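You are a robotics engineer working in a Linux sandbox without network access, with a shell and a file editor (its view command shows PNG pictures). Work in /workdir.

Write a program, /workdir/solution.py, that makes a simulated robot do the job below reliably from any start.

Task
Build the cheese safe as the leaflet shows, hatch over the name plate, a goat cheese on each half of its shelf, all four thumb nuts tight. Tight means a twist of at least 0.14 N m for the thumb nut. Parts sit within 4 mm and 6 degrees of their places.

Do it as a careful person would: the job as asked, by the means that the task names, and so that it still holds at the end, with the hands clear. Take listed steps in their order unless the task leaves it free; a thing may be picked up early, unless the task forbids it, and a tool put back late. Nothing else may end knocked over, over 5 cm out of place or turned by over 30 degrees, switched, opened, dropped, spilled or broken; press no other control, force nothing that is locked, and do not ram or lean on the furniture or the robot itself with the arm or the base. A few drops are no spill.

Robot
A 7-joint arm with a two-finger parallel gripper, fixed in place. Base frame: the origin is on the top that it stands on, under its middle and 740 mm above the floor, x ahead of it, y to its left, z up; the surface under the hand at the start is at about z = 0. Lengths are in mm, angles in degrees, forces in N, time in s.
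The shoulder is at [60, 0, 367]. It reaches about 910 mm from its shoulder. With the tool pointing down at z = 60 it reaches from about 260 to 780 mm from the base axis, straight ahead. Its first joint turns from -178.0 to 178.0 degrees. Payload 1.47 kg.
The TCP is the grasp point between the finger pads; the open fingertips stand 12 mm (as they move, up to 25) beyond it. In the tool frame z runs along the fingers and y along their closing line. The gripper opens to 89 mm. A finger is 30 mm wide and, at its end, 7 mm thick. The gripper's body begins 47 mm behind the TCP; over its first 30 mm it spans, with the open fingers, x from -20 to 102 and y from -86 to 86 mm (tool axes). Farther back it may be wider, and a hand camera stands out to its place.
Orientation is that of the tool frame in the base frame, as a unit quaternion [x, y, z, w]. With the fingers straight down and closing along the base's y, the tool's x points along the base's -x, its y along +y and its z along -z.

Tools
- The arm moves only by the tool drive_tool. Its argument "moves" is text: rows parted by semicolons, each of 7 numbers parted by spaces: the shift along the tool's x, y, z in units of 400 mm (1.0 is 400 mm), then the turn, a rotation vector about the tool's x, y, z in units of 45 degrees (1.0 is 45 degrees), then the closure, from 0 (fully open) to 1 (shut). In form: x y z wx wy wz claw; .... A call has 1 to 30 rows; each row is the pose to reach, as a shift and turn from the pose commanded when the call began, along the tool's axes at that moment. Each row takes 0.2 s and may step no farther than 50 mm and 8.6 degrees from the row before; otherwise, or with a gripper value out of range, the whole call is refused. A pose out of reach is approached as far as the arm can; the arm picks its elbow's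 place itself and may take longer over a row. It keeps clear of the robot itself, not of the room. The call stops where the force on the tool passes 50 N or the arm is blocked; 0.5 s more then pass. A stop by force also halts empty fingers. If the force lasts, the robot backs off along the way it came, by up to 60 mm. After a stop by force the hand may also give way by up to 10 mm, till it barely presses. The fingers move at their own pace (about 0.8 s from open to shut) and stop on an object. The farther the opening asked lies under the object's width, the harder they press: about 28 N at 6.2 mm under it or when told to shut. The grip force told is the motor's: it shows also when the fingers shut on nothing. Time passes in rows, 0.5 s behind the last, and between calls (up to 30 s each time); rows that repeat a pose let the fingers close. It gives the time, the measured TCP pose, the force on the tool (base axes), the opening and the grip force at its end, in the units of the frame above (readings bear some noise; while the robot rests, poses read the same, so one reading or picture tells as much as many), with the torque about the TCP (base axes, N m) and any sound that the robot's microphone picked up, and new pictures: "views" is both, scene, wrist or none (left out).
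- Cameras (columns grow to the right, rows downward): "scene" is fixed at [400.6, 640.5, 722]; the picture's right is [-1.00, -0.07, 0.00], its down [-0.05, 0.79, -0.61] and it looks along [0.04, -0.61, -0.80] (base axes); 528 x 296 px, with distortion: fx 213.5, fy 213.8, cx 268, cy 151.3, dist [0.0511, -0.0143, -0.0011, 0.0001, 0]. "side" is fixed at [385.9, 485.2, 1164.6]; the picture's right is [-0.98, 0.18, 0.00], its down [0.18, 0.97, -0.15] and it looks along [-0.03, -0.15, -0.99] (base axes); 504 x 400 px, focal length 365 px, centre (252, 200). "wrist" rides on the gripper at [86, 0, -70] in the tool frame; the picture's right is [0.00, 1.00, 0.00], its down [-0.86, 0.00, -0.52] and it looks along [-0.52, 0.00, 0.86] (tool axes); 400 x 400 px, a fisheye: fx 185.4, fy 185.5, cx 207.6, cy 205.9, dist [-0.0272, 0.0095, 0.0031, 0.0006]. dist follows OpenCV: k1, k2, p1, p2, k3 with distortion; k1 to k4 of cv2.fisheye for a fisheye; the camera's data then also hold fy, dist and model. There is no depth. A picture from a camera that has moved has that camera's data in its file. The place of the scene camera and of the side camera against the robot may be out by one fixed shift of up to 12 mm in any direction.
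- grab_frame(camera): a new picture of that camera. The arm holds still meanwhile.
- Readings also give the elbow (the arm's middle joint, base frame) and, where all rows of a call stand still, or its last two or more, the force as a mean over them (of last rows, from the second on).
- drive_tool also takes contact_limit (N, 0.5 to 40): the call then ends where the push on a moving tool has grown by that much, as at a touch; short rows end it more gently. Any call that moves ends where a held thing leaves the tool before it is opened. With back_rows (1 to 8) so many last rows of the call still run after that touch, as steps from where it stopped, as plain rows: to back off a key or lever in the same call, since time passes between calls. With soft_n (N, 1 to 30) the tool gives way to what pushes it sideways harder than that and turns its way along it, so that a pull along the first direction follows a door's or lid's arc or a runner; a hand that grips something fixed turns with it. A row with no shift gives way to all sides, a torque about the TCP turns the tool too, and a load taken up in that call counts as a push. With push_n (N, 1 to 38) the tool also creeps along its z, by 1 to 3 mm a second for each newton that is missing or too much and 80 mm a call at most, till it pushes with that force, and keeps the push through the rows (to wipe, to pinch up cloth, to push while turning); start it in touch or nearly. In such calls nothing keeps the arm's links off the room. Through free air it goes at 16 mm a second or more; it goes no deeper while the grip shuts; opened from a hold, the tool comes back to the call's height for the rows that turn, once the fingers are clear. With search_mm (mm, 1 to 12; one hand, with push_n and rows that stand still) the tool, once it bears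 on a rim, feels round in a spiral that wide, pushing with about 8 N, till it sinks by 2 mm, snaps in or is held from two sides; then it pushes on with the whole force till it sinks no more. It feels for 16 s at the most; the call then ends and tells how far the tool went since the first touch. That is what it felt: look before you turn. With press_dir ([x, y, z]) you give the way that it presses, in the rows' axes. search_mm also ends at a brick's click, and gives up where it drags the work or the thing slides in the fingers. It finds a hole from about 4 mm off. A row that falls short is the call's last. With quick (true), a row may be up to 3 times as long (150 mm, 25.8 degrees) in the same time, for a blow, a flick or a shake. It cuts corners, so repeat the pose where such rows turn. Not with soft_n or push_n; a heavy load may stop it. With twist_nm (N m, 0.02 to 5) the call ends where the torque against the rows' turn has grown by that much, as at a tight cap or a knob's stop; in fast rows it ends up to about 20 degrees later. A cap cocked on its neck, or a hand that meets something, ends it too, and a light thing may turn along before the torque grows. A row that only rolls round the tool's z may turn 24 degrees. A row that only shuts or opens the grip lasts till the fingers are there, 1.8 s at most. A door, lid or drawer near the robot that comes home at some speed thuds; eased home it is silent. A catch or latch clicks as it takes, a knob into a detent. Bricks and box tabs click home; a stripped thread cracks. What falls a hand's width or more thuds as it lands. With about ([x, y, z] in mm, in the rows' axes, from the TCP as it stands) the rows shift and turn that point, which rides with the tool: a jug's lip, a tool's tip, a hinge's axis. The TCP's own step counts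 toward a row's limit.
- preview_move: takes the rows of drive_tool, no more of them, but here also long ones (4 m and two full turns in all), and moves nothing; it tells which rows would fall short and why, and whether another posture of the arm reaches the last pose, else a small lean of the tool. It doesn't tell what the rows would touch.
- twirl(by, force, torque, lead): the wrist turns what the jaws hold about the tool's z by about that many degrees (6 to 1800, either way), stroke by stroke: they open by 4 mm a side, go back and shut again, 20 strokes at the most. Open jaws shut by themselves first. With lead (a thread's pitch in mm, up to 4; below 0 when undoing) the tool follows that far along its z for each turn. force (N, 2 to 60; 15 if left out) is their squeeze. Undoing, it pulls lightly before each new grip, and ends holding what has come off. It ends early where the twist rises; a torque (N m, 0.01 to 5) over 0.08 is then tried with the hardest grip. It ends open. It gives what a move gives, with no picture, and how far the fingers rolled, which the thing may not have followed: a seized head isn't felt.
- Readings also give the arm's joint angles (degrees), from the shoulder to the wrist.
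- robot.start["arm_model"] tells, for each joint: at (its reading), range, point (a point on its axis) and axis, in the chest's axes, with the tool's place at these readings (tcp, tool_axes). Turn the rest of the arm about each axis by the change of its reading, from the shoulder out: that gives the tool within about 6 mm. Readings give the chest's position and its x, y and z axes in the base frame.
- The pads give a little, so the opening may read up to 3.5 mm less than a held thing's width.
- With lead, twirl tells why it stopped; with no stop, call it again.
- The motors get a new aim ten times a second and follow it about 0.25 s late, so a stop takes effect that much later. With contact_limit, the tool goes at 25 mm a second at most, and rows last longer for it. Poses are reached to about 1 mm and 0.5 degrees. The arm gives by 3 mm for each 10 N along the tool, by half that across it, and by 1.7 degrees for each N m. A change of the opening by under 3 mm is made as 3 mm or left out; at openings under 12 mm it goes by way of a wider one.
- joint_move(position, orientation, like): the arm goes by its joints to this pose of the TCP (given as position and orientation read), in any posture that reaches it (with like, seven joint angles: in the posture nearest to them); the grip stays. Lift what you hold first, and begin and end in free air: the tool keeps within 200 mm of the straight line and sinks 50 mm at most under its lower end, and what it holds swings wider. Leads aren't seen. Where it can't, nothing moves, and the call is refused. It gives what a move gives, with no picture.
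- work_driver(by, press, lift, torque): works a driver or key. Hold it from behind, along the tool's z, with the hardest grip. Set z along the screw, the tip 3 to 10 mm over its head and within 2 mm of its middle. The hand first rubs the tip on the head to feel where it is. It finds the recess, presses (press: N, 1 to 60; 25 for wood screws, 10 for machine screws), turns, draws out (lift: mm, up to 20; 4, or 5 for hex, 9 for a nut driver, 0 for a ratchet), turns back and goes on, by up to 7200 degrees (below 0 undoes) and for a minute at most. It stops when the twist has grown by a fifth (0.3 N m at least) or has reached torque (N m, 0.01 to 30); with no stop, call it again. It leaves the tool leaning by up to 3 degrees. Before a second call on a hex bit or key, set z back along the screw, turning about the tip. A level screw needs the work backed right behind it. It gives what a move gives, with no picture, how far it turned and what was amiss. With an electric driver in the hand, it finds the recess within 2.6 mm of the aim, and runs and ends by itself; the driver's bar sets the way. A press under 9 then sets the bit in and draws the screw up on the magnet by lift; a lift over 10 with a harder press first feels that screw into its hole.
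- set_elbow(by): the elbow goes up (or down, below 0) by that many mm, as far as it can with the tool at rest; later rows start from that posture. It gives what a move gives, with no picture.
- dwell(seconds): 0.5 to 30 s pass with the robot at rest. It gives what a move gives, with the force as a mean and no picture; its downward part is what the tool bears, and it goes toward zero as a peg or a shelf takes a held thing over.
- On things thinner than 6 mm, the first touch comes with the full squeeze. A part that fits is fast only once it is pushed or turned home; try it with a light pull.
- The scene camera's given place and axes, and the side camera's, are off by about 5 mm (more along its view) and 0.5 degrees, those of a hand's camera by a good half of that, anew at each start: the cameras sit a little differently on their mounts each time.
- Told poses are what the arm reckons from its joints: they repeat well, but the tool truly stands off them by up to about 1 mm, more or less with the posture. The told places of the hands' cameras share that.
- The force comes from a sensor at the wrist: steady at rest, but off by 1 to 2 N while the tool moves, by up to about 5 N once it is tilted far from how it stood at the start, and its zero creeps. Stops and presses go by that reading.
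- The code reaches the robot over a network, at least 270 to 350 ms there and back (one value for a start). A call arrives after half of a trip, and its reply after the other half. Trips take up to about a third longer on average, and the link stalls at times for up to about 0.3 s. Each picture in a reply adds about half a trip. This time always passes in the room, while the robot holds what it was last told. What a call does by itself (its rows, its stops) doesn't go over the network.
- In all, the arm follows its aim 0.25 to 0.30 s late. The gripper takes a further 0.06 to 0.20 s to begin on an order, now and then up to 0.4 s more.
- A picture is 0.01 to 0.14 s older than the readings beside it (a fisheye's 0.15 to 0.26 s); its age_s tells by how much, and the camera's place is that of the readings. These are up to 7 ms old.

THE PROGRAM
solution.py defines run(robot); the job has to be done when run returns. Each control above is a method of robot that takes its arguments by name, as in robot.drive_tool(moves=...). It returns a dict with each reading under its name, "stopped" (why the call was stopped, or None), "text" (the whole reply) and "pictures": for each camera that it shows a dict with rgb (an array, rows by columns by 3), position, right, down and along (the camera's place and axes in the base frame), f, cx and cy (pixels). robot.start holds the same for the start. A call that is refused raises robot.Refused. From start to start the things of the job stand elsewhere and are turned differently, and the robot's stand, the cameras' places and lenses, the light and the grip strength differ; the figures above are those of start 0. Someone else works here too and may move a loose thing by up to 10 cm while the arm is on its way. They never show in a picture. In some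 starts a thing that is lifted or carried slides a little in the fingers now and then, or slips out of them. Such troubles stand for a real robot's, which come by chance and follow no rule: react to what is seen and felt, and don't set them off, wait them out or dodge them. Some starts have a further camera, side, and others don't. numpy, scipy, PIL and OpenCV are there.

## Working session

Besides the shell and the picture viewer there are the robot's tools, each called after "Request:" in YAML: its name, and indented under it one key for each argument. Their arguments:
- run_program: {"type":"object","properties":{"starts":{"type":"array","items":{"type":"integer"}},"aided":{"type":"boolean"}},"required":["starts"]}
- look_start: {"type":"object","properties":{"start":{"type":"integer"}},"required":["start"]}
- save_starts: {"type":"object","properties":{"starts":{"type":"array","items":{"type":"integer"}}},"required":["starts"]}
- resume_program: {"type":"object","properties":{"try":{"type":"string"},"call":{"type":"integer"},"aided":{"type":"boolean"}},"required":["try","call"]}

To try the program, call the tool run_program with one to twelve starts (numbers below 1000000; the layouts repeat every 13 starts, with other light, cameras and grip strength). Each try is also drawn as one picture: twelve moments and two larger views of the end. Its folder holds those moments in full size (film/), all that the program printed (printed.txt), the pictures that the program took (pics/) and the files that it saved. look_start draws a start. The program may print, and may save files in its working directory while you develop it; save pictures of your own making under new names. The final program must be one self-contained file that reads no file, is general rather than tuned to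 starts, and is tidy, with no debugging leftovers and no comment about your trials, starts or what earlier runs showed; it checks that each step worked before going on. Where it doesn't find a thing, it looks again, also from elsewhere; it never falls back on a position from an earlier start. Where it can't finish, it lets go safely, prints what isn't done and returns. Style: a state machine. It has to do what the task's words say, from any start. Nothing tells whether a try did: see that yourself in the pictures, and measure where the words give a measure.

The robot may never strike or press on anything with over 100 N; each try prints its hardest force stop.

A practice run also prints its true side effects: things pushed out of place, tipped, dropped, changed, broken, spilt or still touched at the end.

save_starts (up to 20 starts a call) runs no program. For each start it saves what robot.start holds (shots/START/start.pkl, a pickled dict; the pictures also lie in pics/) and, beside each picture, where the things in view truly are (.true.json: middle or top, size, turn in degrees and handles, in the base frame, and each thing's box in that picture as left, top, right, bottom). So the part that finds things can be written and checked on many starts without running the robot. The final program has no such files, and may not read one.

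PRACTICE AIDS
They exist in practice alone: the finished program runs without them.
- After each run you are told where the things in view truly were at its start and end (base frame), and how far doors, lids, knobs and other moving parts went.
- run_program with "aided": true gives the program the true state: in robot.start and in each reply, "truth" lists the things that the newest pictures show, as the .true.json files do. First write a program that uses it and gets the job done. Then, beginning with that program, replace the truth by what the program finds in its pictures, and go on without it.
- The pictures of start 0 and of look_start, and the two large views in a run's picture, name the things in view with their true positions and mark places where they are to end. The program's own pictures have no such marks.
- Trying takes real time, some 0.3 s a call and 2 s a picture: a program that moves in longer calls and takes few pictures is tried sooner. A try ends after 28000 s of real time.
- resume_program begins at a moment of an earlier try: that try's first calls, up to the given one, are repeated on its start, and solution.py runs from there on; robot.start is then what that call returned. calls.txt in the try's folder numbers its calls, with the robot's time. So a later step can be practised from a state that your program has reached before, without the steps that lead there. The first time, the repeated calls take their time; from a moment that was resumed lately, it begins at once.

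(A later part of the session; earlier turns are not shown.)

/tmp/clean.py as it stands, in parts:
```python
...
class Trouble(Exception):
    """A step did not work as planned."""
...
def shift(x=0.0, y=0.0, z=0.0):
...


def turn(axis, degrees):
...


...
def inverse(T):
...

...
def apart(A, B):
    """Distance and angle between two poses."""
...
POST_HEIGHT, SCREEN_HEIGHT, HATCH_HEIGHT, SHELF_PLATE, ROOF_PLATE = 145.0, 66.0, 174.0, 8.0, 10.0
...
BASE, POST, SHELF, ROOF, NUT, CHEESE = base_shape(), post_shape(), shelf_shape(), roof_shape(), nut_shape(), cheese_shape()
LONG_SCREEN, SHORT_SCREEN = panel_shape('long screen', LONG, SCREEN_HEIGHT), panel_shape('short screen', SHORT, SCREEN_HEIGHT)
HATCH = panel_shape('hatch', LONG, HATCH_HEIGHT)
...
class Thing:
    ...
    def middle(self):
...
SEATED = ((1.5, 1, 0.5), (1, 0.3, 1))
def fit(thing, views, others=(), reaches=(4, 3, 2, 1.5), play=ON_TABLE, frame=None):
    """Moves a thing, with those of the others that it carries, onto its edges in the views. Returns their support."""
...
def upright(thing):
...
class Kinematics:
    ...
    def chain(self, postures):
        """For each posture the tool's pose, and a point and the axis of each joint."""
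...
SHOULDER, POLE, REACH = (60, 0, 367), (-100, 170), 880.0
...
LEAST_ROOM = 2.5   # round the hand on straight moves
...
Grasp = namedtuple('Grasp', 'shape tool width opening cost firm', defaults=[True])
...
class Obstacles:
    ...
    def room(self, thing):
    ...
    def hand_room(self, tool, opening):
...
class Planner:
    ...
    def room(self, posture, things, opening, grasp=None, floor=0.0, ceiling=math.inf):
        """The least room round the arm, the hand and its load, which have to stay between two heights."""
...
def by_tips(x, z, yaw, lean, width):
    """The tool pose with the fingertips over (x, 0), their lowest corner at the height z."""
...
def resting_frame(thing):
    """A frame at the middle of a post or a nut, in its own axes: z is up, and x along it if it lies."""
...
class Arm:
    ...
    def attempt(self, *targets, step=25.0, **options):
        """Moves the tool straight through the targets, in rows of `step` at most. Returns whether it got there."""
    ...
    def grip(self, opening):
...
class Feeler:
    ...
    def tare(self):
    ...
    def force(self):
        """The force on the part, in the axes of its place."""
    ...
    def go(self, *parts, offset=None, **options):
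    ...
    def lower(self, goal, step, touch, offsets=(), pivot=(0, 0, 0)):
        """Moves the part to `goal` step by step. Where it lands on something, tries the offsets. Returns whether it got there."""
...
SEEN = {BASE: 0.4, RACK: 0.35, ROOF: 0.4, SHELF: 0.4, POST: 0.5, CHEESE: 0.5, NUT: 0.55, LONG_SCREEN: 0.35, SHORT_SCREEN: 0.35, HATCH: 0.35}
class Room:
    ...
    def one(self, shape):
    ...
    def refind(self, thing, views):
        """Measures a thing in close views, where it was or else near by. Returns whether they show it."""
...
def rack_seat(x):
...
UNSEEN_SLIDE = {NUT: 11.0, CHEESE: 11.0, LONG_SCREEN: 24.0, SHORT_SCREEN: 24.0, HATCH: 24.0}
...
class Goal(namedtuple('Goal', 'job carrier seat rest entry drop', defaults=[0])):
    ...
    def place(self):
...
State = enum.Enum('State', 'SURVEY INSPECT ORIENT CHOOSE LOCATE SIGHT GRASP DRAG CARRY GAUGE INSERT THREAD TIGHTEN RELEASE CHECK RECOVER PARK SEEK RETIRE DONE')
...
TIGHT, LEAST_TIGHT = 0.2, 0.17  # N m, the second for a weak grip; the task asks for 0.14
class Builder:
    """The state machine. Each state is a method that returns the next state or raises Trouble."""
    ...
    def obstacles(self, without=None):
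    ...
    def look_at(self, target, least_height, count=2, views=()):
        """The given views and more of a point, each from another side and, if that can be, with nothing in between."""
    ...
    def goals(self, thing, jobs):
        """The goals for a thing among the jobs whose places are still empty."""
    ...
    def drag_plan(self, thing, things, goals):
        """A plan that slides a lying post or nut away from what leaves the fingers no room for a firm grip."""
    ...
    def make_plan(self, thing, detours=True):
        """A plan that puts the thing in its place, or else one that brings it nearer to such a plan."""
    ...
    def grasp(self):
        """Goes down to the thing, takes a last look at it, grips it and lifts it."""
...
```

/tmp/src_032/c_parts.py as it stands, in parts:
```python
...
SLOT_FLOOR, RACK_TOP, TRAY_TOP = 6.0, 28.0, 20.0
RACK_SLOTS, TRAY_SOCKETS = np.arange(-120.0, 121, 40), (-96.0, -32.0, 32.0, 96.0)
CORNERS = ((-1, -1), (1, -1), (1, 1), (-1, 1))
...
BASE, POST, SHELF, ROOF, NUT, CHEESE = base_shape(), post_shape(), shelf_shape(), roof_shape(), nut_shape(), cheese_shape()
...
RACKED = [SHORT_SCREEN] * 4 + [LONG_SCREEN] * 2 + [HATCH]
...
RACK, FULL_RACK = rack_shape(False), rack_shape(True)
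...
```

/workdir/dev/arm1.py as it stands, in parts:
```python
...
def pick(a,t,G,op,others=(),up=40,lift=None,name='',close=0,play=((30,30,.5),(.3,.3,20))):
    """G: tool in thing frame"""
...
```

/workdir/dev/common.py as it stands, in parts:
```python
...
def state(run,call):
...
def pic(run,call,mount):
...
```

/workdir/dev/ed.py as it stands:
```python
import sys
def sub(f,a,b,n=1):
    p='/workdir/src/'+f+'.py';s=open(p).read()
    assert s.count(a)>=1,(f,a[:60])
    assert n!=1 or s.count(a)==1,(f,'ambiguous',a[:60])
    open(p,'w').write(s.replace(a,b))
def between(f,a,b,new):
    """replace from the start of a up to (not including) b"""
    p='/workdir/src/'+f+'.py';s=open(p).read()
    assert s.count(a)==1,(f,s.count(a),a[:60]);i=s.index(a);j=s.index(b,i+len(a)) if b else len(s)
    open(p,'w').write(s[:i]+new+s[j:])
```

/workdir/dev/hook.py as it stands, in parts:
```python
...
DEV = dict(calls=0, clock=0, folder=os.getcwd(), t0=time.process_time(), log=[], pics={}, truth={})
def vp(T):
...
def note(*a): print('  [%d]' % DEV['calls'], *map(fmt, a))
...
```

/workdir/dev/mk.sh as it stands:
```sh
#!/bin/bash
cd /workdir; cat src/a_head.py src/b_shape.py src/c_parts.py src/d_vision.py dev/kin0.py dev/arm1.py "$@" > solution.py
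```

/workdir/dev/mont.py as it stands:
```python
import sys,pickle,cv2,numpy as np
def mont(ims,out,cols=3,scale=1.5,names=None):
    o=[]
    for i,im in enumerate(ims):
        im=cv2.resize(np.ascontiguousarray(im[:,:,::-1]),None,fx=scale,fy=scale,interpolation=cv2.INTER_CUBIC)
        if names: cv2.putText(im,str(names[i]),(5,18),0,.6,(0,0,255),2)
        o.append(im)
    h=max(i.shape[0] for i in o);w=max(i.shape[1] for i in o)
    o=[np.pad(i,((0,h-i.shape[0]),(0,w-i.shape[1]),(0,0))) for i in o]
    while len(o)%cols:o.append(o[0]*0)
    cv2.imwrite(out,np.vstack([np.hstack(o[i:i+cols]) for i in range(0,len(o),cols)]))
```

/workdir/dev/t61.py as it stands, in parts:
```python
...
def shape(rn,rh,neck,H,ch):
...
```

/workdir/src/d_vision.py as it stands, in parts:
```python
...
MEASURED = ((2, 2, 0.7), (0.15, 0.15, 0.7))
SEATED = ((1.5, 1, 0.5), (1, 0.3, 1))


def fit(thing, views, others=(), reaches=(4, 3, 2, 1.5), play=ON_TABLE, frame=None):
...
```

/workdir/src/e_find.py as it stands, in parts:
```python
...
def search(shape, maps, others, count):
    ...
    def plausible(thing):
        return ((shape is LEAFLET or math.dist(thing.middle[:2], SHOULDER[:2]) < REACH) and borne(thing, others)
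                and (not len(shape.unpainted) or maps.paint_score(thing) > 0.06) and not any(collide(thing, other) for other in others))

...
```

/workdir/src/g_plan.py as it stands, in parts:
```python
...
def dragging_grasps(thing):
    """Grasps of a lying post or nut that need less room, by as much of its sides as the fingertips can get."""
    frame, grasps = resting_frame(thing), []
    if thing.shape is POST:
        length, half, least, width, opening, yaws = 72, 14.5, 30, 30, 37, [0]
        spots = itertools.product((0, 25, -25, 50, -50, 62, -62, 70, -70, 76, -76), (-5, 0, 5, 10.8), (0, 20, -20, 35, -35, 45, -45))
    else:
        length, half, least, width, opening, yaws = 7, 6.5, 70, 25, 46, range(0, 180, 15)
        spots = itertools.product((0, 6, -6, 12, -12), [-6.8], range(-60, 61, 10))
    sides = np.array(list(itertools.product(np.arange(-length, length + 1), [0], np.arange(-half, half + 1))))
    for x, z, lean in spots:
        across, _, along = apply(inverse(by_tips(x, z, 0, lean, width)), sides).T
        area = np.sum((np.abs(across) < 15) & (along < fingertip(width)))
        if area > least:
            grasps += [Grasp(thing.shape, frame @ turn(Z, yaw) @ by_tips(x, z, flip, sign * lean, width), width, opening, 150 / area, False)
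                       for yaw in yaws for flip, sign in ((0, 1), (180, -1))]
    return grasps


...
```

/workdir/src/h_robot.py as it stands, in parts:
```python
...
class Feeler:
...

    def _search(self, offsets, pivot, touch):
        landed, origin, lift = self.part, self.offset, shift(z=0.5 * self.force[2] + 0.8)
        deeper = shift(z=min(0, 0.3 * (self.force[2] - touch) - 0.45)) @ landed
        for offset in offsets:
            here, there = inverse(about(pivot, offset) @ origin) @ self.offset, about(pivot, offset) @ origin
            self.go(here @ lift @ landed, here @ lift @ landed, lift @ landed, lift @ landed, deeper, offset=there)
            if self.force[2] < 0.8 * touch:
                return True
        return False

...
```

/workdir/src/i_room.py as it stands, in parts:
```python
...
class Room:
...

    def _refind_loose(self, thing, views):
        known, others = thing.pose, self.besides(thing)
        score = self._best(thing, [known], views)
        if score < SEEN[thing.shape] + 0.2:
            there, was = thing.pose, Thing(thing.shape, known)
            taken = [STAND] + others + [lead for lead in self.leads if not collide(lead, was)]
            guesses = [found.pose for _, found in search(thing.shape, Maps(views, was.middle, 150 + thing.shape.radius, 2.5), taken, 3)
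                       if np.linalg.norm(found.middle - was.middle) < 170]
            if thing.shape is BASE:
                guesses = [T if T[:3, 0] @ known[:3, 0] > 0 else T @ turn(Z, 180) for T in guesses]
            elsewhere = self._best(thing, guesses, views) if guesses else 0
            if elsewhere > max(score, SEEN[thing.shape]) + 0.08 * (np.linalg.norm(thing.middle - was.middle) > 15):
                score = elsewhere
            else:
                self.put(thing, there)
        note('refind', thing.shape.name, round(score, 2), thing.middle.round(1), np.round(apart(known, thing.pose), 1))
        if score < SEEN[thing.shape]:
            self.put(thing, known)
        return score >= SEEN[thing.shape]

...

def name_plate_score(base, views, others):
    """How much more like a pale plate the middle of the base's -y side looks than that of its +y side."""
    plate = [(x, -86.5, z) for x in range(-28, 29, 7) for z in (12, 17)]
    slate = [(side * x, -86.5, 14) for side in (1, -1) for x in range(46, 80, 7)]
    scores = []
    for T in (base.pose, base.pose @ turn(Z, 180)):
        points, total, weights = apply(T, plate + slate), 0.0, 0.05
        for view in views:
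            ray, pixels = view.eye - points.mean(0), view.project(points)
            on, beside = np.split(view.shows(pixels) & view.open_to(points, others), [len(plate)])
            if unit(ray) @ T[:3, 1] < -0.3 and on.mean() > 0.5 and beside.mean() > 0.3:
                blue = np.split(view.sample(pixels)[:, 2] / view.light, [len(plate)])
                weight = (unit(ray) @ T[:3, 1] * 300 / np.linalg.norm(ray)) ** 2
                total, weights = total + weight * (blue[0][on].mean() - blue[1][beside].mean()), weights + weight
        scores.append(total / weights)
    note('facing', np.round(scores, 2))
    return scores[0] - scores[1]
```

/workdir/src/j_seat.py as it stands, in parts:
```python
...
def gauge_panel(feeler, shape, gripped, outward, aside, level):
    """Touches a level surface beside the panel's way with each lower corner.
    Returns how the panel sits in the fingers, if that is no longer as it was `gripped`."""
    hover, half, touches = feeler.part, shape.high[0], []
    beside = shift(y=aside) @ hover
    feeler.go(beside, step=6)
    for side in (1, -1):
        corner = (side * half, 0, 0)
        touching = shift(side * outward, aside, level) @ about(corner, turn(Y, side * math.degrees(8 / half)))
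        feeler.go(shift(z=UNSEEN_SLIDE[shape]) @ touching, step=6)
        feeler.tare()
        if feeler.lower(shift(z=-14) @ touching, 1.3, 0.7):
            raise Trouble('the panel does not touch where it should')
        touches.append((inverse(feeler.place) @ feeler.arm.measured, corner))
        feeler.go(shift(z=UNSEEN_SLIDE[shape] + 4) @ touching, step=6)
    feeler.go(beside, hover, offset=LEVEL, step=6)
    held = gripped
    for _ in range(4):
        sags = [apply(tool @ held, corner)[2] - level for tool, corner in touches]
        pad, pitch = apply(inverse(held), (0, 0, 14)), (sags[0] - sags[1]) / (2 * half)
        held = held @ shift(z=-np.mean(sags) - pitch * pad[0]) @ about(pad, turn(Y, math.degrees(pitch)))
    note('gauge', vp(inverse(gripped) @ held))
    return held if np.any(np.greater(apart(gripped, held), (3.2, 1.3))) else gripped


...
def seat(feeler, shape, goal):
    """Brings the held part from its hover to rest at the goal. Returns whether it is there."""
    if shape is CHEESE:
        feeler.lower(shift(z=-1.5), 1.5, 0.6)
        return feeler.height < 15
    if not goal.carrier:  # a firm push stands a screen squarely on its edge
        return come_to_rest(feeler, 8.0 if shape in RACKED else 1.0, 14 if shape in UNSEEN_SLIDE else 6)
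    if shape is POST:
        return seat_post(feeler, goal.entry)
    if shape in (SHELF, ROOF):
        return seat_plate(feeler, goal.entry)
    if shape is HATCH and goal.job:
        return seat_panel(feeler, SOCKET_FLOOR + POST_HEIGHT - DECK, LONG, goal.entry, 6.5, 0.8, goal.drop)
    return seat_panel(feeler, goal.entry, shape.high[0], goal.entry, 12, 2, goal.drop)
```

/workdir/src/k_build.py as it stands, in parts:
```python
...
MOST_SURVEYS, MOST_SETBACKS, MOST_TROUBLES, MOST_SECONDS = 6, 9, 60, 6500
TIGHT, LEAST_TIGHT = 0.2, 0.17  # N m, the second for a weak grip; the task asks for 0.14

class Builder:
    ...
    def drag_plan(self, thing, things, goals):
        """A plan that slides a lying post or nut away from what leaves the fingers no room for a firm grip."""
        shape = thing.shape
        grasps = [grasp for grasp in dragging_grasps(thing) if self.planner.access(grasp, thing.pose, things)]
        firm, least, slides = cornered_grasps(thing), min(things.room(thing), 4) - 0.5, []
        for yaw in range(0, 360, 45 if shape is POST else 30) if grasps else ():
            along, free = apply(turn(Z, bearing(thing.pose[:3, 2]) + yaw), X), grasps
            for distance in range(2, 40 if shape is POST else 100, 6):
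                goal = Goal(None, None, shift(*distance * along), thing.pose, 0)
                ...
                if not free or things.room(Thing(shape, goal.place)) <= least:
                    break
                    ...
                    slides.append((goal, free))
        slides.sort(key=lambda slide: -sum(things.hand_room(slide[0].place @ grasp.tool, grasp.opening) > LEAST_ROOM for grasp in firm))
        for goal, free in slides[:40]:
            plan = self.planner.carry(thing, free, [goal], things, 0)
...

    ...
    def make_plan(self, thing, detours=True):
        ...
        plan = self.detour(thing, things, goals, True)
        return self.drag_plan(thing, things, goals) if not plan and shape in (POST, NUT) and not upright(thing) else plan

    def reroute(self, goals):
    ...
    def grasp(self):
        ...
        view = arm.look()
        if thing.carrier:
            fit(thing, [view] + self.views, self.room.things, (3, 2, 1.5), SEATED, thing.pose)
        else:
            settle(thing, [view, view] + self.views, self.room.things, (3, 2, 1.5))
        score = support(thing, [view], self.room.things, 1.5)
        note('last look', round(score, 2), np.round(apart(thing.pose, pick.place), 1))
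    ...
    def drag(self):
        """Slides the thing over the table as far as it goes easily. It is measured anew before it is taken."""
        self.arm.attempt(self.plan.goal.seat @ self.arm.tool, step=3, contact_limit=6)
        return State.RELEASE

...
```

```bash
cd /workdir; python - <<'E'
exec(open('/workdir/dev/ed.py').read())
# gauge
sub('j_seat','''        feeler.tare()
        if feeler.lower(shift(z=-14) @ touching, 1.3, 0.7):
            raise Trouble('the panel does not touch where it should')
''','''        if not feeler.touch_down(2 * UNSEEN_SLIDE[shape] + 4):
            raise Trouble('the panel does not touch where it should')
''')
sub('h_robot','''    def _search(self, offsets, pivot, touch):''','''    def touch_down(self, farthest):
        """Lowers the part until it just bears, in smaller steps while a touch is in doubt. Returns whether it does."""
        self.tare()
        while self.force[2] < 1.2 and farthest > 0:
            step = 1.3 if self.force[2] < 0.6 else 0.5
            self.go(shift(z=-step) @ self.part, step=2)
            farthest -= step
        return farthest > 0

    def _search(self, offsets, pivot, touch):''')
sub('j_seat',"8.0 if shape in RACKED else 1.0, 14 if shape in UNSEEN_SLIDE else 6)","8.0 if shape in RACKED else 1.0, UNSEEN_SLIDE.get(shape, 3) + 3)")
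# a panel that has fallen back on the rack
sub('i_room','''        if thing.carrier:
            seen = self.refind(thing.carrier, views) and fit(thing, views, self.things, (3, 2, 1.5), SEATED, thing.pose) > SEEN[thing.shape]
        else:
            seen = self._refind_loose(thing, views)
''','''        seen = self._refind_carried(thing, views) if thing.carrier else self._refind_loose(thing, views)
''')
sub('i_room','''    def _refind_loose(self, thing, views):''','''    def _refind_carried(self, thing, views):
        if not self.refind(thing.carrier, views):
            return False
        score = fit(thing, views, self.things, (3, 2, 1.5), SEATED, thing.pose)
        if thing.carrier.shape is RACK:
            fits = [(score + 0.12, thing.pose)]
            for thing.pose in rack_rests(thing):
                fits.append((fit(thing, views, self.things, (4, 3, 2, 1.5), PERCHED, thing.pose), thing.pose))
            note('rests', [round(pair[0], 2) for pair in fits])
            best, thing.pose = max(fits, key=lambda pair: pair[0])
            score = max(score, best - 0.12)
        return score > SEEN[thing.shape]

    def _refind_loose(self, thing, views):''')
sub('i_room','''def name_plate_score(''','''def rack_rests(panel):
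    """How a panel that has slipped may stand at its slot: down in it, or with one end or both up on the rim."""
    rack, depth, half = panel.carrier.pose, RACK_TOP - SLOT_FLOOR, panel.shape.high[0]
    seat = min((rack @ rack_seat(x) @ mirror for x in RACK_SLOTS for mirror in panel.shape.mirrors), key=lambda T: sum(apart(T, panel.pose)))
    return [seat @ shift(5 * (right - left), 0, depth * (left + right) / 2.1) @ turn(Y, math.degrees(depth * (left - right) / (2 * half)))
            for left, right in itertools.product((0, 1), repeat=2)]


def name_plate_score(''')
sub('d_vision',"SEATED = ((1.5, 1, 0.5), (1, 0.3, 1))\n","SEATED = ((1.5, 1, 0.5), (1, 0.3, 1))\nPERCHED = ((6, 1, 2), (1.5, 1.5, 1))\n")
# sliding a plate into reach
sub('g_plan','''    """Grasps of a lying post or nut that need less room, by as much of its sides as the fingertips can get."""
    frame, grasps = resting_frame(thing), []
''','''    """Grasps of a lying post or nut that need less room, by as much of its sides as the fingertips can get.
    For the shelf and the roof: the shut fingers just over the plate, to press on it."""
    if thing.shape in PLATES:
        return [Grasp(thing.shape, shift(x, y) @ by_tips(0, PLATES[thing.shape] + 3, yaw, lean, 0), 0, 0, lean / 15, False)
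                for x, y in ((70, 0), (-70, 0), *np.multiply(CORNERS, (48, 33))) for yaw in range(0, 360, 30) for lean in (10, 24, 32, 40)]
    frame, grasps = resting_frame(thing), []
''')
sub('k_build','''        """A plan that slides a lying post or nut away from what leaves the fingers no room for a firm grip."""''','''        """A plan that slides a plate into reach, or a lying post or nut away from what leaves no room for a firm grip."""''')
sub('k_build','''        slides.sort(key=lambda slide: -sum(things.hand_room(slide[0].place @ grasp.tool, grasp.opening) > LEAST_ROOM for grasp in firm))
''','''        slides.sort(key=lambda slide: math.dist(slide[0].place[:3, 3], SHOULDER) if shape in PLATES else
                    -sum(things.hand_room(slide[0].place @ grasp.tool, grasp.opening) > LEAST_ROOM for grasp in firm))
''')
sub('k_build','''        return self.drag_plan(thing, things, goals) if not plan and shape in (POST, NUT) and not upright(thing) else plan
''','''        slides = shape in PLATES or shape in (POST, NUT) and not upright(thing)
        return self.drag_plan(thing, things, goals) if slides and not plan and not thing.carrier else plan
''')
sub('k_build','''        self.arm.attempt(self.plan.goal.seat @ self.arm.tool, step=3, contact_limit=6)
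''','''        press = PRESS if self.thing.shape in PLATES else 0
        if press:
            feeler = self.feeler()
            feeler.lower(shift(z=-14) @ feeler.part, 1, press)
        self.arm.attempt(self.plan.goal.seat @ self.arm.tool, step=3, contact_limit=6 + press)
''')
sub('k_build',"TIGHT, LEAST_TIGHT =","PRESS = 10.0  # N, on a plate that is slid by the fingertips\nTIGHT, LEAST_TIGHT =")
sub('e_find',"math.dist(thing.middle[:2], SHOULDER[:2]) < REACH)","math.dist(thing.middle[:2], SHOULDER[:2]) < REACH + 50 * (shape in PLATES))")
E
grep -n "(SHELF, ROOF)\|(ROOF, SHELF)" src/*.py | cut -c1-150; tail -22 src/c_parts.py; cat dev/build.sh; cat dev/hook.py | head -120
```

```text
src/e_find.py:133:    if shape in (ROOF, SHELF):
src/i_room.py:48:        self.covers = [Thing(thing.shape, thing.pose) for thing in self.things if thing.shape in (ROOF, SHELF) and not thing.carrier]
src/j_seat.py:100:    if shape in (SHELF, ROOF):
src/k_build.py:405:        return State.SIGHT if thing.shape in (SHELF, ROOF) and self.plan.goal.job else State.GRASP
src/k_build.py:578:        self.sighted = self.sighted and thing.shape in (SHELF, ROOF)
src/k_build.py:609:        if thing.shape in (ROOF, SHELF):
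    s, x, top = Shape('leaflet', 15), 211.0, 302.0
    s.box(-x, x, 0.5, 6, 0, top)
    s.box(-170, 170, 6, 170, 0, 200)
    corners = [(-x, 0, 0), (x, 0, 0), (x, 0, top), (-x, 0, top)]
    for a, b in zip(corners, corners[1:] + corners[:1]):
        s.line(a, b)
    s.paint('paper', [(u, 0, z) for z in (12, 150, 290) for u in np.linspace(12 - x, x - 12, 7)],
            [(u, 0, z) for z in (12, 150, 290) for u in (-x - 15, x + 15)]
            + [(u, y, z) for y, z in ((-18, -16), (0, 330)) for u in (-150, 0, 150)])
    return s.finish()


BASE, POST, SHELF, ROOF, NUT, CHEESE = base_shape(), post_shape(), shelf_shape(), roof_shape(), nut_shape(), cheese_shape()
LONG_SCREEN, SHORT_SCREEN = panel_shape('long screen', LONG, SCREEN_HEIGHT), panel_shape('short screen', SHORT, SCREEN_HEIGHT)
HATCH = panel_shape('hatch', LONG, HATCH_HEIGHT)
RACKED = [SHORT_SCREEN] * 4 + [LONG_SCREEN] * 2 + [HATCH]
PLAIN_POST = block_shape('post', 15, 15, POST_HEIGHT, 5)
TRAY, BOARD, LEAFLET = tray_shape(), block_shape('board', 75, 31, 8, colour='board'), leaflet_shape()
RACK, FULL_RACK = rack_shape(False), rack_shape(True)
LEANING_BACK = shift(z=5.4) @ turn(X, -30)


#!/bin/bash
# development build: sources + hook + optional extra python text
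cd /workdir; cat src/*.py dev/hook.py > solution.py; echo "$1" >> solution.py; python -c "import ast;ast.parse(open('solution.py').read())"


# ================= development hook (not part of the final program)
import pickle, os, time, sys, json
np.set_printoptions(precision=2, suppress=True, linewidth=200)
SHAPES = {k: v for k, v in list(globals().items()) if isinstance(v, Shape)}
DEV = dict(calls=0, clock=0, folder=os.getcwd(), t0=time.process_time(), log=[], pics={}, truth={})
def vp(T):
    v = untwist(T); return np.r_[v[:3], np.degrees(v[3:])].round(2)
def fmt(a):
    if isinstance(a, (list, tuple, np.ndarray)): return '(' + ' '.join(fmt(x) for x in a) + ')'
    return '%g' % round(float(a), 2) if isinstance(a, (float, np.floating)) else str(a)
def note(*a): print('  [%d]' % DEV['calls'], *map(fmt, a))
class Proxy:
    def __init__(s, robot): s.r, s.start, s.Refused = robot, robot.start, robot.Refused
    def __getattr__(s, name):
        def call(**kw):
            DEV['calls'] += 1
            try: d = getattr(s.r, name)(**kw)
            except s.r.Refused as e:
                DEV['log'].append((DEV['calls'], name, kw, str(e))); raise
            DEV['clock'] = d.get('clock', DEV['clock'])
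            for c in d.get('pictures', {}).values(): c['call'] = DEV['calls']
            DEV['log'].append((DEV['calls'], name, kw, {k: v for k, v in d.items() if k != 'pictures'}))
            t = d.get('text', '')
            for line in t.split('\n'):
                if 'sound' in line.lower(): note('!!', line[:100])
            if d.get('stopped'): note('stopped', name, d['stopped'][:110])
            return d
        return call
_view_init = View.__init__
def _init(self, picture, opening, mount):
    _view_init(self, picture, opening, mount); self.source = picture.get('source') or (RUN_TAG, picture.get('call'))
    DEV['pics'][self.source[1]] = opening
View.__init__ = _init
@functools.cache
def picture_index(tag):
    import glob
    folder = os.path.dirname(glob.glob('/workdir/runs/*/tag_' + tag)[0])
    calls = [c for c, name, kw, d in pickle.load(open(folder + '/log.pkl', 'rb'))[0] if name == 'grab_frame']
    files = sorted(glob.glob(folder + '/pics/*_wrist.png'), key=lambda f: int(os.path.basename(f).split('_')[0]))
    return dict(zip(calls, files[-len(calls):]))
def find_picture(source):
    f = picture_index(source[0])[source[1]]
    c = json.load(open(f[:-3] + 'json')); c['rgb'] = cv2.imread(f)[:, :, ::-1]; c['source'] = source; return c
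class Saver(pickle.Pickler):
    def persistent_id(s, o):
        if isinstance(o, Shape): return next((('shape', k) for k, v in SHAPES.items() if v is o), None)
        if isinstance(o, View): return ('view', o.source, o.opening)
        if isinstance(o, Maps): return ('maps', [(v.source, v.opening) for v in o.views], o.origin + (o.size - 1) / 2 * o.step, o.size * o.step / 2 - 0.01, o.step)
        if isinstance(o, Proxy): return ('robot',)
        if isinstance(o, type) and o.__name__ in globals(): return ('class', o.__name__)
        if o is s.mount: return ('mount',)
class Loader(pickle.Unpickler):
    def persistent_load(s, i):
        def view(source, opening):
            if source not in s.cache: s.cache[source] = View(find_picture(source), opening, s.mount)
            return s.cache[source]
        if i[0] == 'shape': return SHAPES[i[1]]
        if i[0] == 'class': return globals()[i[1]]
        if i[0] == 'view': return view(*i[1:])
        if i[0] == 'maps': return Maps([view(*v) for v in i[1]], *i[2:])
        return s.robot if i[0] == 'robot' else s.mount
def save_state(b, state, path):
    with open(path, 'wb') as f:
        pickle.dump((b.arm.mount, state.name, DEV['calls']), f); s = Saver(f); s.mount = b.arm.mount; s.dump(b)
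def load_state(path, robot=None):
    with open(path, 'rb') as f:
        mount, state, DEV['calls'] = pickle.load(f); s = Loader(f); s.mount, s.robot, s.cache = mount, robot, {}
        return s.load(), State[state]
def checkpoint(b, state):
    if not RUN_TAG: return
    print('%s call %d t %.0f cpu %.0f' % (state.name, DEV['calls'], DEV['clock'], time.process_time() - DEV['t0']), flush=True)
    os.makedirs('st', exist_ok=True); save_state(b, state, 'st/%d_%s.pkl' % (DEV['calls'], state.name))
    if STOP(b, state): raise SystemExit
RUN_TAG, RESUME = None, {}
def STOP(b, state): return False
def run(robot):
    global RUN_TAG
    import glob, io, contextlib, traceback
    robot = Proxy(robot)
    out = open('trace.txt', 'w', buffering=1)
    RUN_TAG = 'x%d_%d' % (time.time_ns(), os.getpid())
    open('tag_' + RUN_TAG, 'w').close()
    with contextlib.redirect_stdout(out):
        try:
            if 'arm_model' in robot.start and not RESUME: Builder(robot).run()
            else:
                path = RESUME['path'] if 'path' in RESUME else min(RESUME['paths'], key=lambda p: np.linalg.norm(load_state(p)[0].arm.posture - robot.start['joint angles']))
                b, state = load_state(path, robot); b.run(State[RESUME['state']] if 'state' in RESUME else state)
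        except SystemExit: pass
        except Exception: traceback.print_exc(file=out)
    pickle.dump((DEV['log'], DEV['pics']), open('log.pkl', 'wb')); out.close()
    L = open('trace.txt').read().split('\n')
    import resource
    print('\n'.join([l[:110] for l in L[:-3] if l[:1].islower()][-4:] + [l[:110] for l in L[-3:]]), resource.getrusage(0).ru_maxrss // 1000, 'MB')
def skipping():
    _choose = Builder.choose
    def choose(s):
        st = _choose(s)
        if st is State.RETIRE and s.open_jobs:
            for j in s.open_jobs: j.part = True; print('skipped', j.name)
            return State.CHOOSE
        return st
    Builder.choose = choose
def only(*keep):
    global leaflet_steps
    _steps = leaflet_steps
    leaflet_steps = lambda: [s for i, s in enumerate(_steps()) if i in keep]
```

```bash
cd /workdir; python - <<'E'
exec(open('/workdir/dev/ed.py').read())
sub('i_room','(left + right) / 2.1','(left + right) / 2')
sub('c_parts',"RACKED = [SHORT_SCREEN] * 4 + [LONG_SCREEN] * 2 + [HATCH]\n","RACKED = [SHORT_SCREEN] * 4 + [LONG_SCREEN] * 2 + [HATCH]\nPLATES = {SHELF: SHELF_PLATE, ROOF: ROOF_PLATE}\n")
sub('e_find',"if shape in (ROOF, SHELF):","if shape in PLATES:")
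sub('i_room',"thing.shape in (ROOF, SHELF)","thing.shape in PLATES")
sub('j_seat',"shape in (SHELF, ROOF)","shape in PLATES")
sub('k_build',"shape in (SHELF, ROOF)","shape in PLATES",2)
sub('k_build',"shape in (ROOF, SHELF)","shape in PLATES")
E
cat > dev/t103.py <<'E'
exec(open('/workdir/dev/common.py').read())
run='032_start120'
for st,calls in ((612,(614,616,619)),(619,(621,625)),(592,(594,600))):
    b=state(run,st) ; th=b.thing if st!=592 else state(run,600).thing
    if st==592: b=state(run,600); th=b.thing
    V=[pic(run,c,b.arm.mount) for c in calls]; before=th.pose
    print(b.room.refind(th,V), vp(inverse(before)@th.pose))
    t=time.time(); p=b.make_plan(th); print(p and (p.cost,vp(p.pick.grasp.tool)),time.time()-t)
b=state('032_start113',760); sh=b.room.one(SHELF)
t=time.time(); p=b.make_plan(sh); print(p and (p.cost,p.pick.grasp.firm,vp(p.pick.grasp.tool),vp(p.goal.seat),p.pick.empty.posture),time.time()-t)
E
python dev/t103.py
```

```text
  [612] refind rack 0.81 (290.7 367.4 13.9) (0.3 0.1)
  [612] rests (0.66 0.58 0.45 0.85 0.61)
True [-7.58  0.36 10.93  0.55  8.49 -0.04]
(np.float64(3.5676563105995913), array([-42.,   0.,  76.,   0., 180.,   0.])) 2.662637233734131
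  [619] refind rack 0.76 (290.7 367.3 14) (0.1 0.1)
  [619] rests (0.48 0.44 0.27 0.85 0.39)
True [-7.72  0.7  11.09 -0.34  8.53 -0.56]
(np.float64(3.569104787325527), array([-42.,   0.,  76.,   0., 180.,   0.])) 2.3942813873291016
  [600] refind rack 0.87 (291.1 367.3 13.7) (0.1 0)
  [600] rests (1.01 0.89 0.37 0.37 0.4)
True [-0.02  0.35 -0.07  0.24  0.01 -0.02]
(np.float64(3.125277823451623), array([-42.,   0.,  76.,   0., 180.,   0.])) 1.7986013889312744
(np.float64(3.3636100982893), False, array([  81.47,   -6.62,   40.41,  -38.49, -143.64,  -11.04]), array([-6.65, 97.77,  0.  ,  0.  ,  0.  ,  0.  ]), array([-53.6 ,  55.75,   2.39,  56.8 , -34.41,  50.58,  67.85])) 10.429777145385742
```

```bash
cd /workdir; cat > /tmp/exp.py <<'E'
DEV['todo']=[SHELF,ROOF]
_mp=Builder.make_plan
def _choose(s):
    global PRESS
    PRESS={0:10.0,1:5.0,2:16.0}[int(open('/workdir/dev/exp_counter').read().count('x'))%3] if 'press' not in DEV else DEV['press']
    if 'press' not in DEV: open('/workdir/dev/exp_counter','a').write('x'); DEV['press']=PRESS
    if DEV.get('last'):
        t=DEV['last']; want=t.pose; s.room.refind(t,s.look_at(t.middle,130)); print('slid',t.shape.name,'press',PRESS,'asked',DEV['asked'],'off',vp(inverse(want)@t.pose)[[0,1,5]])
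        DEV['last']=None
    if not DEV['todo']: return State.DONE
    s.thing=s.room.one(DEV['todo'].pop(0)); return State.LOCATE
def _make(s,thing,detours=True):
    p=s.drag_plan(thing,s.obstacles(thing),s.goals(thing,itertools.chain(*s.steps)))
    if p: DEV['last']=thing; DEV['asked']=p.goal.seat[:2,3].round()
    return p
Builder.choose=_choose; Builder.make_plan=_make
def STOP(b,state): return DEV['clock']>700
E
: > dev/exp_counter; dev/build.sh "$(cat /tmp/exp.py)"
```

```text
(no output)
```

Request:
run_program:
  starts: [113,100,120]
  aided: true

```text
start 113: the program ran to its end; ended at 348 s after 188 calls; force stops 0; side effects: none; picture: runs/033_start113/film.png
truly, at the start (base frame, mm): slate base middle [285.0, -360.0, 92.0], turned 90.0 degrees; grooved post middle [116.0, -268.0, 73.0], turned 100.0 degrees; grooved post middle [285.0, 109.0, 73.0], turned 98.0 degrees; grooved post middle [88.0, -200.0, 73.0], turned 150.0 degrees; grooved post middle [287.0, 30.0, 79.0], turned -90.0 degrees; short screen middle [430.0, -208.0, 39.0], turned -180.0 degrees; short screen middle [430.0, -168.0, 39.0], turned -180.0 degrees; short screen middle [430.0, -128.0, 39.0], turned -180.0 degrees; short screen middle [430.0, -88.0, 39.0], turned -180.0 degrees; long screen middle [430.0, -48.0, 39.0], turned -180.0 degrees; long screen middle [430.0, -8.0, 39.0], turned -180.0 degrees; sliding hatch middle [429.0, 32.0, 93.0], turned -180.0 degrees; divided shelf middle [493.0, -709.0, 17.0], turned 108.0 degrees; goat cheese middle [535.0, -480.0, 23.0], turned -122.0 degrees; goat cheese middle [521.0, -354.0, 15.0], turned 5.0 degrees; notched roof middle [310.0, -630.0, 22.0], turned 90.0 degrees
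truly, at the end (base frame, mm): slate base middle [285.0, -360.0, 92.0], turned 90.0 degrees; grooved post middle [116.0, -268.0, 73.0], turned 100.0 degrees; grooved post middle [285.0, 109.0, 73.0], turned 98.0 degrees; grooved post middle [88.0, -200.0, 73.0], turned 150.0 degrees; grooved post middle [287.0, 30.0, 79.0], turned -90.0 degrees; short screen middle [430.0, -208.0, 39.0], turned -180.0 degrees; short screen middle [430.0, -168.0, 39.0], turned -180.0 degrees; short screen middle [430.0, -128.0, 39.0], turned -180.0 degrees; short screen middle [430.0, -88.0, 39.0], turned -180.0 degrees; long screen middle [430.0, -48.0, 39.0], turned -180.0 degrees; long screen middle [430.0, -8.0, 39.0], turned -180.0 degrees; sliding hatch middle [429.0, 32.0, 93.0], turned -180.0 degrees; divided shelf middle [482.0, -658.0, 17.0], turned 111.0 degrees; goat cheese middle [535.0, -480.0, 23.0], turned -122.0 degrees; goat cheese middle [521.0, -354.0, 15.0], turned 5.0 degrees; notched roof middle [306.0, -617.0, 22.0], turned 91.0 degrees
slid shelf press 5.0 asked [-17.  47.] off [ 2.32 -5.93  3.38]
  [188] refind roof 0.86 (308.4 -618 21.8) (7.2 0.9)
slid roof press 5.0 asked [-4. 20.] off [-7.16  0.09  0.91]
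 261 MB

start 100: the program ran to its end; ended at 709 s after 390 calls; force stops 0; side effects: none; picture: runs/033_start100/film.png
truly, at the start (base frame, mm): slate base middle [285.0, -360.0, 92.0], turned 90.0 degrees; grooved post middle [116.0, -268.0, 73.0], turned 100.0 degrees; grooved post middle [285.0, 109.0, 73.0], turned 98.0 degrees; grooved post middle [88.0, -200.0, 73.0], turned 150.0 degrees; grooved post middle [287.0, 30.0, 79.0], turned -90.0 degrees; short screen middle [430.0, -208.0, 39.0], turned -180.0 degrees; short screen middle [430.0, -168.0, 39.0], turned -180.0 degrees; short screen middle [430.0, -128.0, 39.0], turned -180.0 degrees; short screen middle [430.0, -88.0, 39.0], turned -180.0 degrees; long screen middle [430.0, -48.0, 39.0], turned -180.0 degrees; long screen middle [430.0, -8.0, 39.0], turned -180.0 degrees; sliding hatch middle [429.0, 32.0, 93.0], turned -180.0 degrees; divided shelf middle [493.0, -709.0, 17.0], turned 108.0 degrees; goat cheese middle [535.0, -480.0, 23.0], turned -122.0 degrees; goat cheese middle [521.0, -354.0, 15.0], turned 5.0 degrees; notched roof middle [310.0, -630.0, 22.0], turned 90.0 degrees
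truly, at the end (base frame, mm): slate base middle [285.0, -360.0, 92.0], turned 90.0 degrees; grooved post middle [116.0, -268.0, 73.0], turned 100.0 degrees; grooved post middle [285.0, 109.0, 73.0], turned 98.0 degrees; grooved post middle [88.0, -200.0, 73.0], turned 150.0 degrees; grooved post middle [287.0, 30.0, 79.0], turned -90.0 degrees; short screen middle [430.0, -208.0, 39.0], turned -180.0 degrees; short screen middle [430.0, -168.0, 39.0], turned -180.0 degrees; short screen middle [430.0, -128.0, 39.0], turned -180.0 degrees; short screen middle [430.0, -88.0, 39.0], turned -180.0 degrees; long screen middle [430.0, -48.0, 39.0], turned -180.0 degrees; long screen middle [430.0, -8.0, 39.0], turned -180.0 degrees; sliding hatch middle [429.0, 32.0, 93.0], turned -180.0 degrees; divided shelf middle [492.0, -707.0, 17.0], turned 108.0 degrees; goat cheese middle [535.0, -480.0, 23.0], turned -122.0 degrees; goat cheese middle [521.0, -354.0, 15.0], turned 5.0 degrees; notched roof middle [310.0, -630.0, 22.0], turned 90.0 degrees
insert: the shelf does not go in
insert: the shelf does not go in
insert: the shelf does not go in
insert: the shelf does not go in
insert: the shelf does not go in
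RECOVER call 390 t 709 cpu 88
 263 MB

start 120: the program ran to its end; ended at 364 s after 188 calls; force stops 0; side effects: none; picture: runs/033_start120/film.png
truly, at the start (base frame, mm): slate base middle [317.0, -39.0, 92.0], turned -136.0 degrees; grooved post middle [424.0, -125.0, 73.0], turned 42.0 degrees; grooved post middle [24.0, 322.0, 15.0], turned 67.0 degrees; grooved post middle [179.0, 239.0, 79.0], turned -48.0 degrees; grooved post middle [162.0, 527.0, 73.0], turned 112.0 degrees; short screen middle [369.0, 276.0, 39.0], turned -139.0 degrees; short screen middle [343.0, 307.0, 39.0], turned -139.0 degrees; short screen middle [317.0, 337.0, 39.0], turned -139.0 degrees; short screen middle [291.0, 367.0, 39.0], turned -139.0 degrees; long screen middle [265.0, 398.0, 39.0], turned -139.0 degrees; long screen middle [239.0, 428.0, 39.0], turned -139.0 degrees; sliding hatch middle [213.0, 459.0, 93.0], turned -139.0 degrees; divided shelf middle [777.0, -57.0, 17.0], turned 136.0 degrees; goat cheese middle [672.0, 91.0, 23.0], turned 22.0 degrees; goat cheese middle [552.0, 151.0, 19.0], turned -115.0 degrees; notched roof middle [580.0, -210.0, 22.0], turned 135.0 degrees
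truly, at the end (base frame, mm): slate base middle [317.0, -39.0, 92.0], turned -136.0 degrees; grooved post middle [424.0, -125.0, 73.0], turned 42.0 degrees; grooved post middle [24.0, 322.0, 15.0], turned 67.0 degrees; grooved post middle [179.0, 239.0, 79.0], turned -48.0 degrees; grooved post middle [162.0, 527.0, 73.0], turned 112.0 degrees; short screen middle [369.0, 276.0, 39.0], turned -139.0 degrees; short screen middle [343.0, 307.0, 39.0], turned -139.0 degrees; short screen middle [317.0, 337.0, 39.0], turned -139.0 degrees; short screen middle [291.0, 367.0, 39.0], turned -139.0 degrees; long screen middle [265.0, 398.0, 39.0], turned -139.0 degrees; long screen middle [239.0, 428.0, 39.0], turned -139.0 degrees; sliding hatch middle [213.0, 459.0, 93.0], turned -139.0 degrees; divided shelf middle [776.0, -56.0, 17.0], turned 136.0 degrees; goat cheese middle [672.0, 91.0, 23.0], turned 22.0 degrees; goat cheese middle [552.0, 151.0, 19.0], turned -115.0 degrees; notched roof middle [580.0, -210.0, 22.0], turned 135.0 degrees
drag: the arm fell short
slid shelf press 10.0 asked [-90. -38.] off [-37.51 -89.06  -0.22]
locate: the roof cannot be taken as it lies
RECOVER call 187 t 332 cpu 171
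CHOOSE call 188 t 363 cpu 171
 261 MB
```

```bash
cd /workdir; for s in 100 120; do sed -n '/^LOCATE/,$p' runs/033_start$s/trace.txt | cut -c1-170 | head -24; echo; done; sed -n '/^LOCATE/,$p' runs/033_start113/trace.txt | cut -c1-170
```

```text
LOCATE call 125 t 219 cpu 69
  [131] refind shelf 0.82 (493.7 -707.5 16.4) (0.8 0.3)
  [131] plan shelf None cost 2.1 (78.81 -5.08 40.14 -40.53 -151.26 -8.61) (479 -660 -0)
GRASP call 131 t 233 cpu 78
  [136] last look 0.94 (0.8 0.2)
  [139] grip 0 18.3 (-0.1 0.1 -0.1 -0.01 0 0)
DRAG call 140 t 265 cpu 78
drag: the arm fell short
RECOVER call 153 t 280 cpu 78
CARRY call 157 t 292 cpu 78
  [159] in hand 0.2 (1.28 -0.39 3.26 -0.04 0.85 0.03) 0 (0.19 0.17 0.16 0.2 0.19 0.11 0.12 0.13 0.15)
  [161] in hand 0.19 (0.84 -1.1 6.78 0.17 0.42 -0.14) 0 (0.18 0.05 0.13 0.19 0.06 0.09 0.01 0.04 0.12)
  [163] in hand 0.17 (-0.86 -1.21 9.57 0.1 0.2 -0.67) 0 (0.16 0.06 0.1 0.17 0.08 0.11 0.01 0.1 0.13)
  [164] drop 0
CARRY call 164 t 310 cpu 79
  [166] in hand 0.19 (-0.01 -0.97 9.8 -0.5 2.02 -1.25) 0 (0.19 0.19 0.16 0.18 0.18 0.11 0.08 0.11 0.12)
  [168] in hand 0.19 (-2.12 -0.8 12.44 -0.54 1.41 -1.71) 0 (0.18 0.06 0.15 0.19 0.06 0.09 0.01 0.08 0.15)
  [170] in hand 0.19 (-3.18 -0.84 15.23 -0.81 0.36 -2.73) 0 (0.19 0.06 0.13 0.19 0.09 0.12 0.02 0.06 0.14)
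INSERT call 171 t 326 cpu 80
  [188] rest False -9.7 (-0.1 0.3 0.3)
  [188] seat False height -9.7 (-0.01 0.01 0.18 0.02 -0 0) (-0.1 0.3 0.3)
insert: the shelf does not go in
RECOVER call 188 t 345 cpu 80
CARRY call 192 t 358 cpu 80

LOCATE call 122 t 210 cpu 69
  [128] refind shelf 0.84 (777.4 -56.6 16.5) (0.7 0.4)
  [128] plan shelf None cost 0.7 (-44.24 35.17 38.31 44.08 -164.5 3.86) (690 -91 -0)
GRASP call 128 t 220 cpu 86
  [132] last look 0.87 (0.2 0.2)
  [135] grip 0 22.8 (0.1 0.2 -0.2 -0.02 0 -0.01)
DRAG call 136 t 255 cpu 86
drag: the arm fell short
RECOVER call 148 t 268 cpu 86
CARRY call 152 t 280 cpu 86
  [155] in hand 0.29 (1.19 -0.37 0.24 0.8 -0.8 0.16) 0 (0.29 0.22 0.28 0.15 0.12 0.14 0.13 0.1 0.1)
  [157] in hand 0.07 (-0.66 -0.31 -0.53 0.04 -0.73 0.92) 0 (0.07 0.06 0.05 0.05 0.04 0.05 0.02 0.02 0.04)
  [159] in hand 0.09 (-3.11 -0.56 -4.21 -0.76 0.49 2.89) 0 (0.09 0.06 0.08 0.06 0.05 0.04 0.01 0.05 0.03)
INSERT call 160 t 298 cpu 87
  [176] rest True -5.7 (-0.4 0.5 2.7)
  [176] seat True height -5.7 (-0.07 -0 2.28 -0.03 0.17 0) (-0.4 0.5 2.7)
RELEASE call 177 t 316 cpu 87
CHOOSE call 179 t 320 cpu 87
  [183] refind shelf 0.92 (775.9 -56.5 16.2) (96.6 0.4)
slid shelf press 10.0 asked [-90. -38.] off [-37.51 -89.06  -0.22]
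LOCATE call 183 t 325 cpu 88
  [187] refind roof 0.81 (580.8 -209.6 21.5) (0.5 0.2)
locate: the roof cannot be taken as it lies
RECOVER call 187 t 332 cpu 171

LOCATE call 125 t 214 cpu 62
  [132] refind shelf 0.79 (495.8 -708.8 17.7) (2.8 0.4)
  [132] plan shelf None cost 2.2 (78.81 -5.08 40.14 -40.53 -151.26 -8.61) (483 -660 1)
GRASP call 132 t 227 cpu 72
  [137] last look 0.95 (0.9 0.3)
  [140] grip 0 21.6 (0.1 0 0.1 0.01 0 -0.01)
DRAG call 141 t 259 cpu 72
RELEASE call 151 t 273 cpu 72
CHOOSE call 153 t 277 cpu 72
  [158] refind shelf 0.8 (483.7 -658 17.1) (6.4 3.4)
slid shelf press 5.0 asked [-17.  47.] off [ 2.32 -5.93  3.38]
LOCATE call 158 t 286 cpu 73
  [163] refind roof 0.88 (312 -630.6 21.6) (0.7 0.3)
  [163] plan roof None cost 0.7 (-44.24 -30.83 40.31 44.08 -164.5 3.86) (309 -611 0)
GRASP call 163 t 295 cpu 84
  [167] last look 0.93 (0.9 0.4)
  [170] grip 0 21.4 (0.1 -0.1 0.1 0.03 0 0)
DRAG call 171 t 323 cpu 84
RELEASE call 181 t 335 cpu 84
CHOOSE call 183 t 340 cpu 84
  [188] refind roof 0.86 (308.4 -618 21.8) (7.2 0.9)
slid roof press 5.0 asked [-4. 20.] off [-7.16  0.09  0.91]
```

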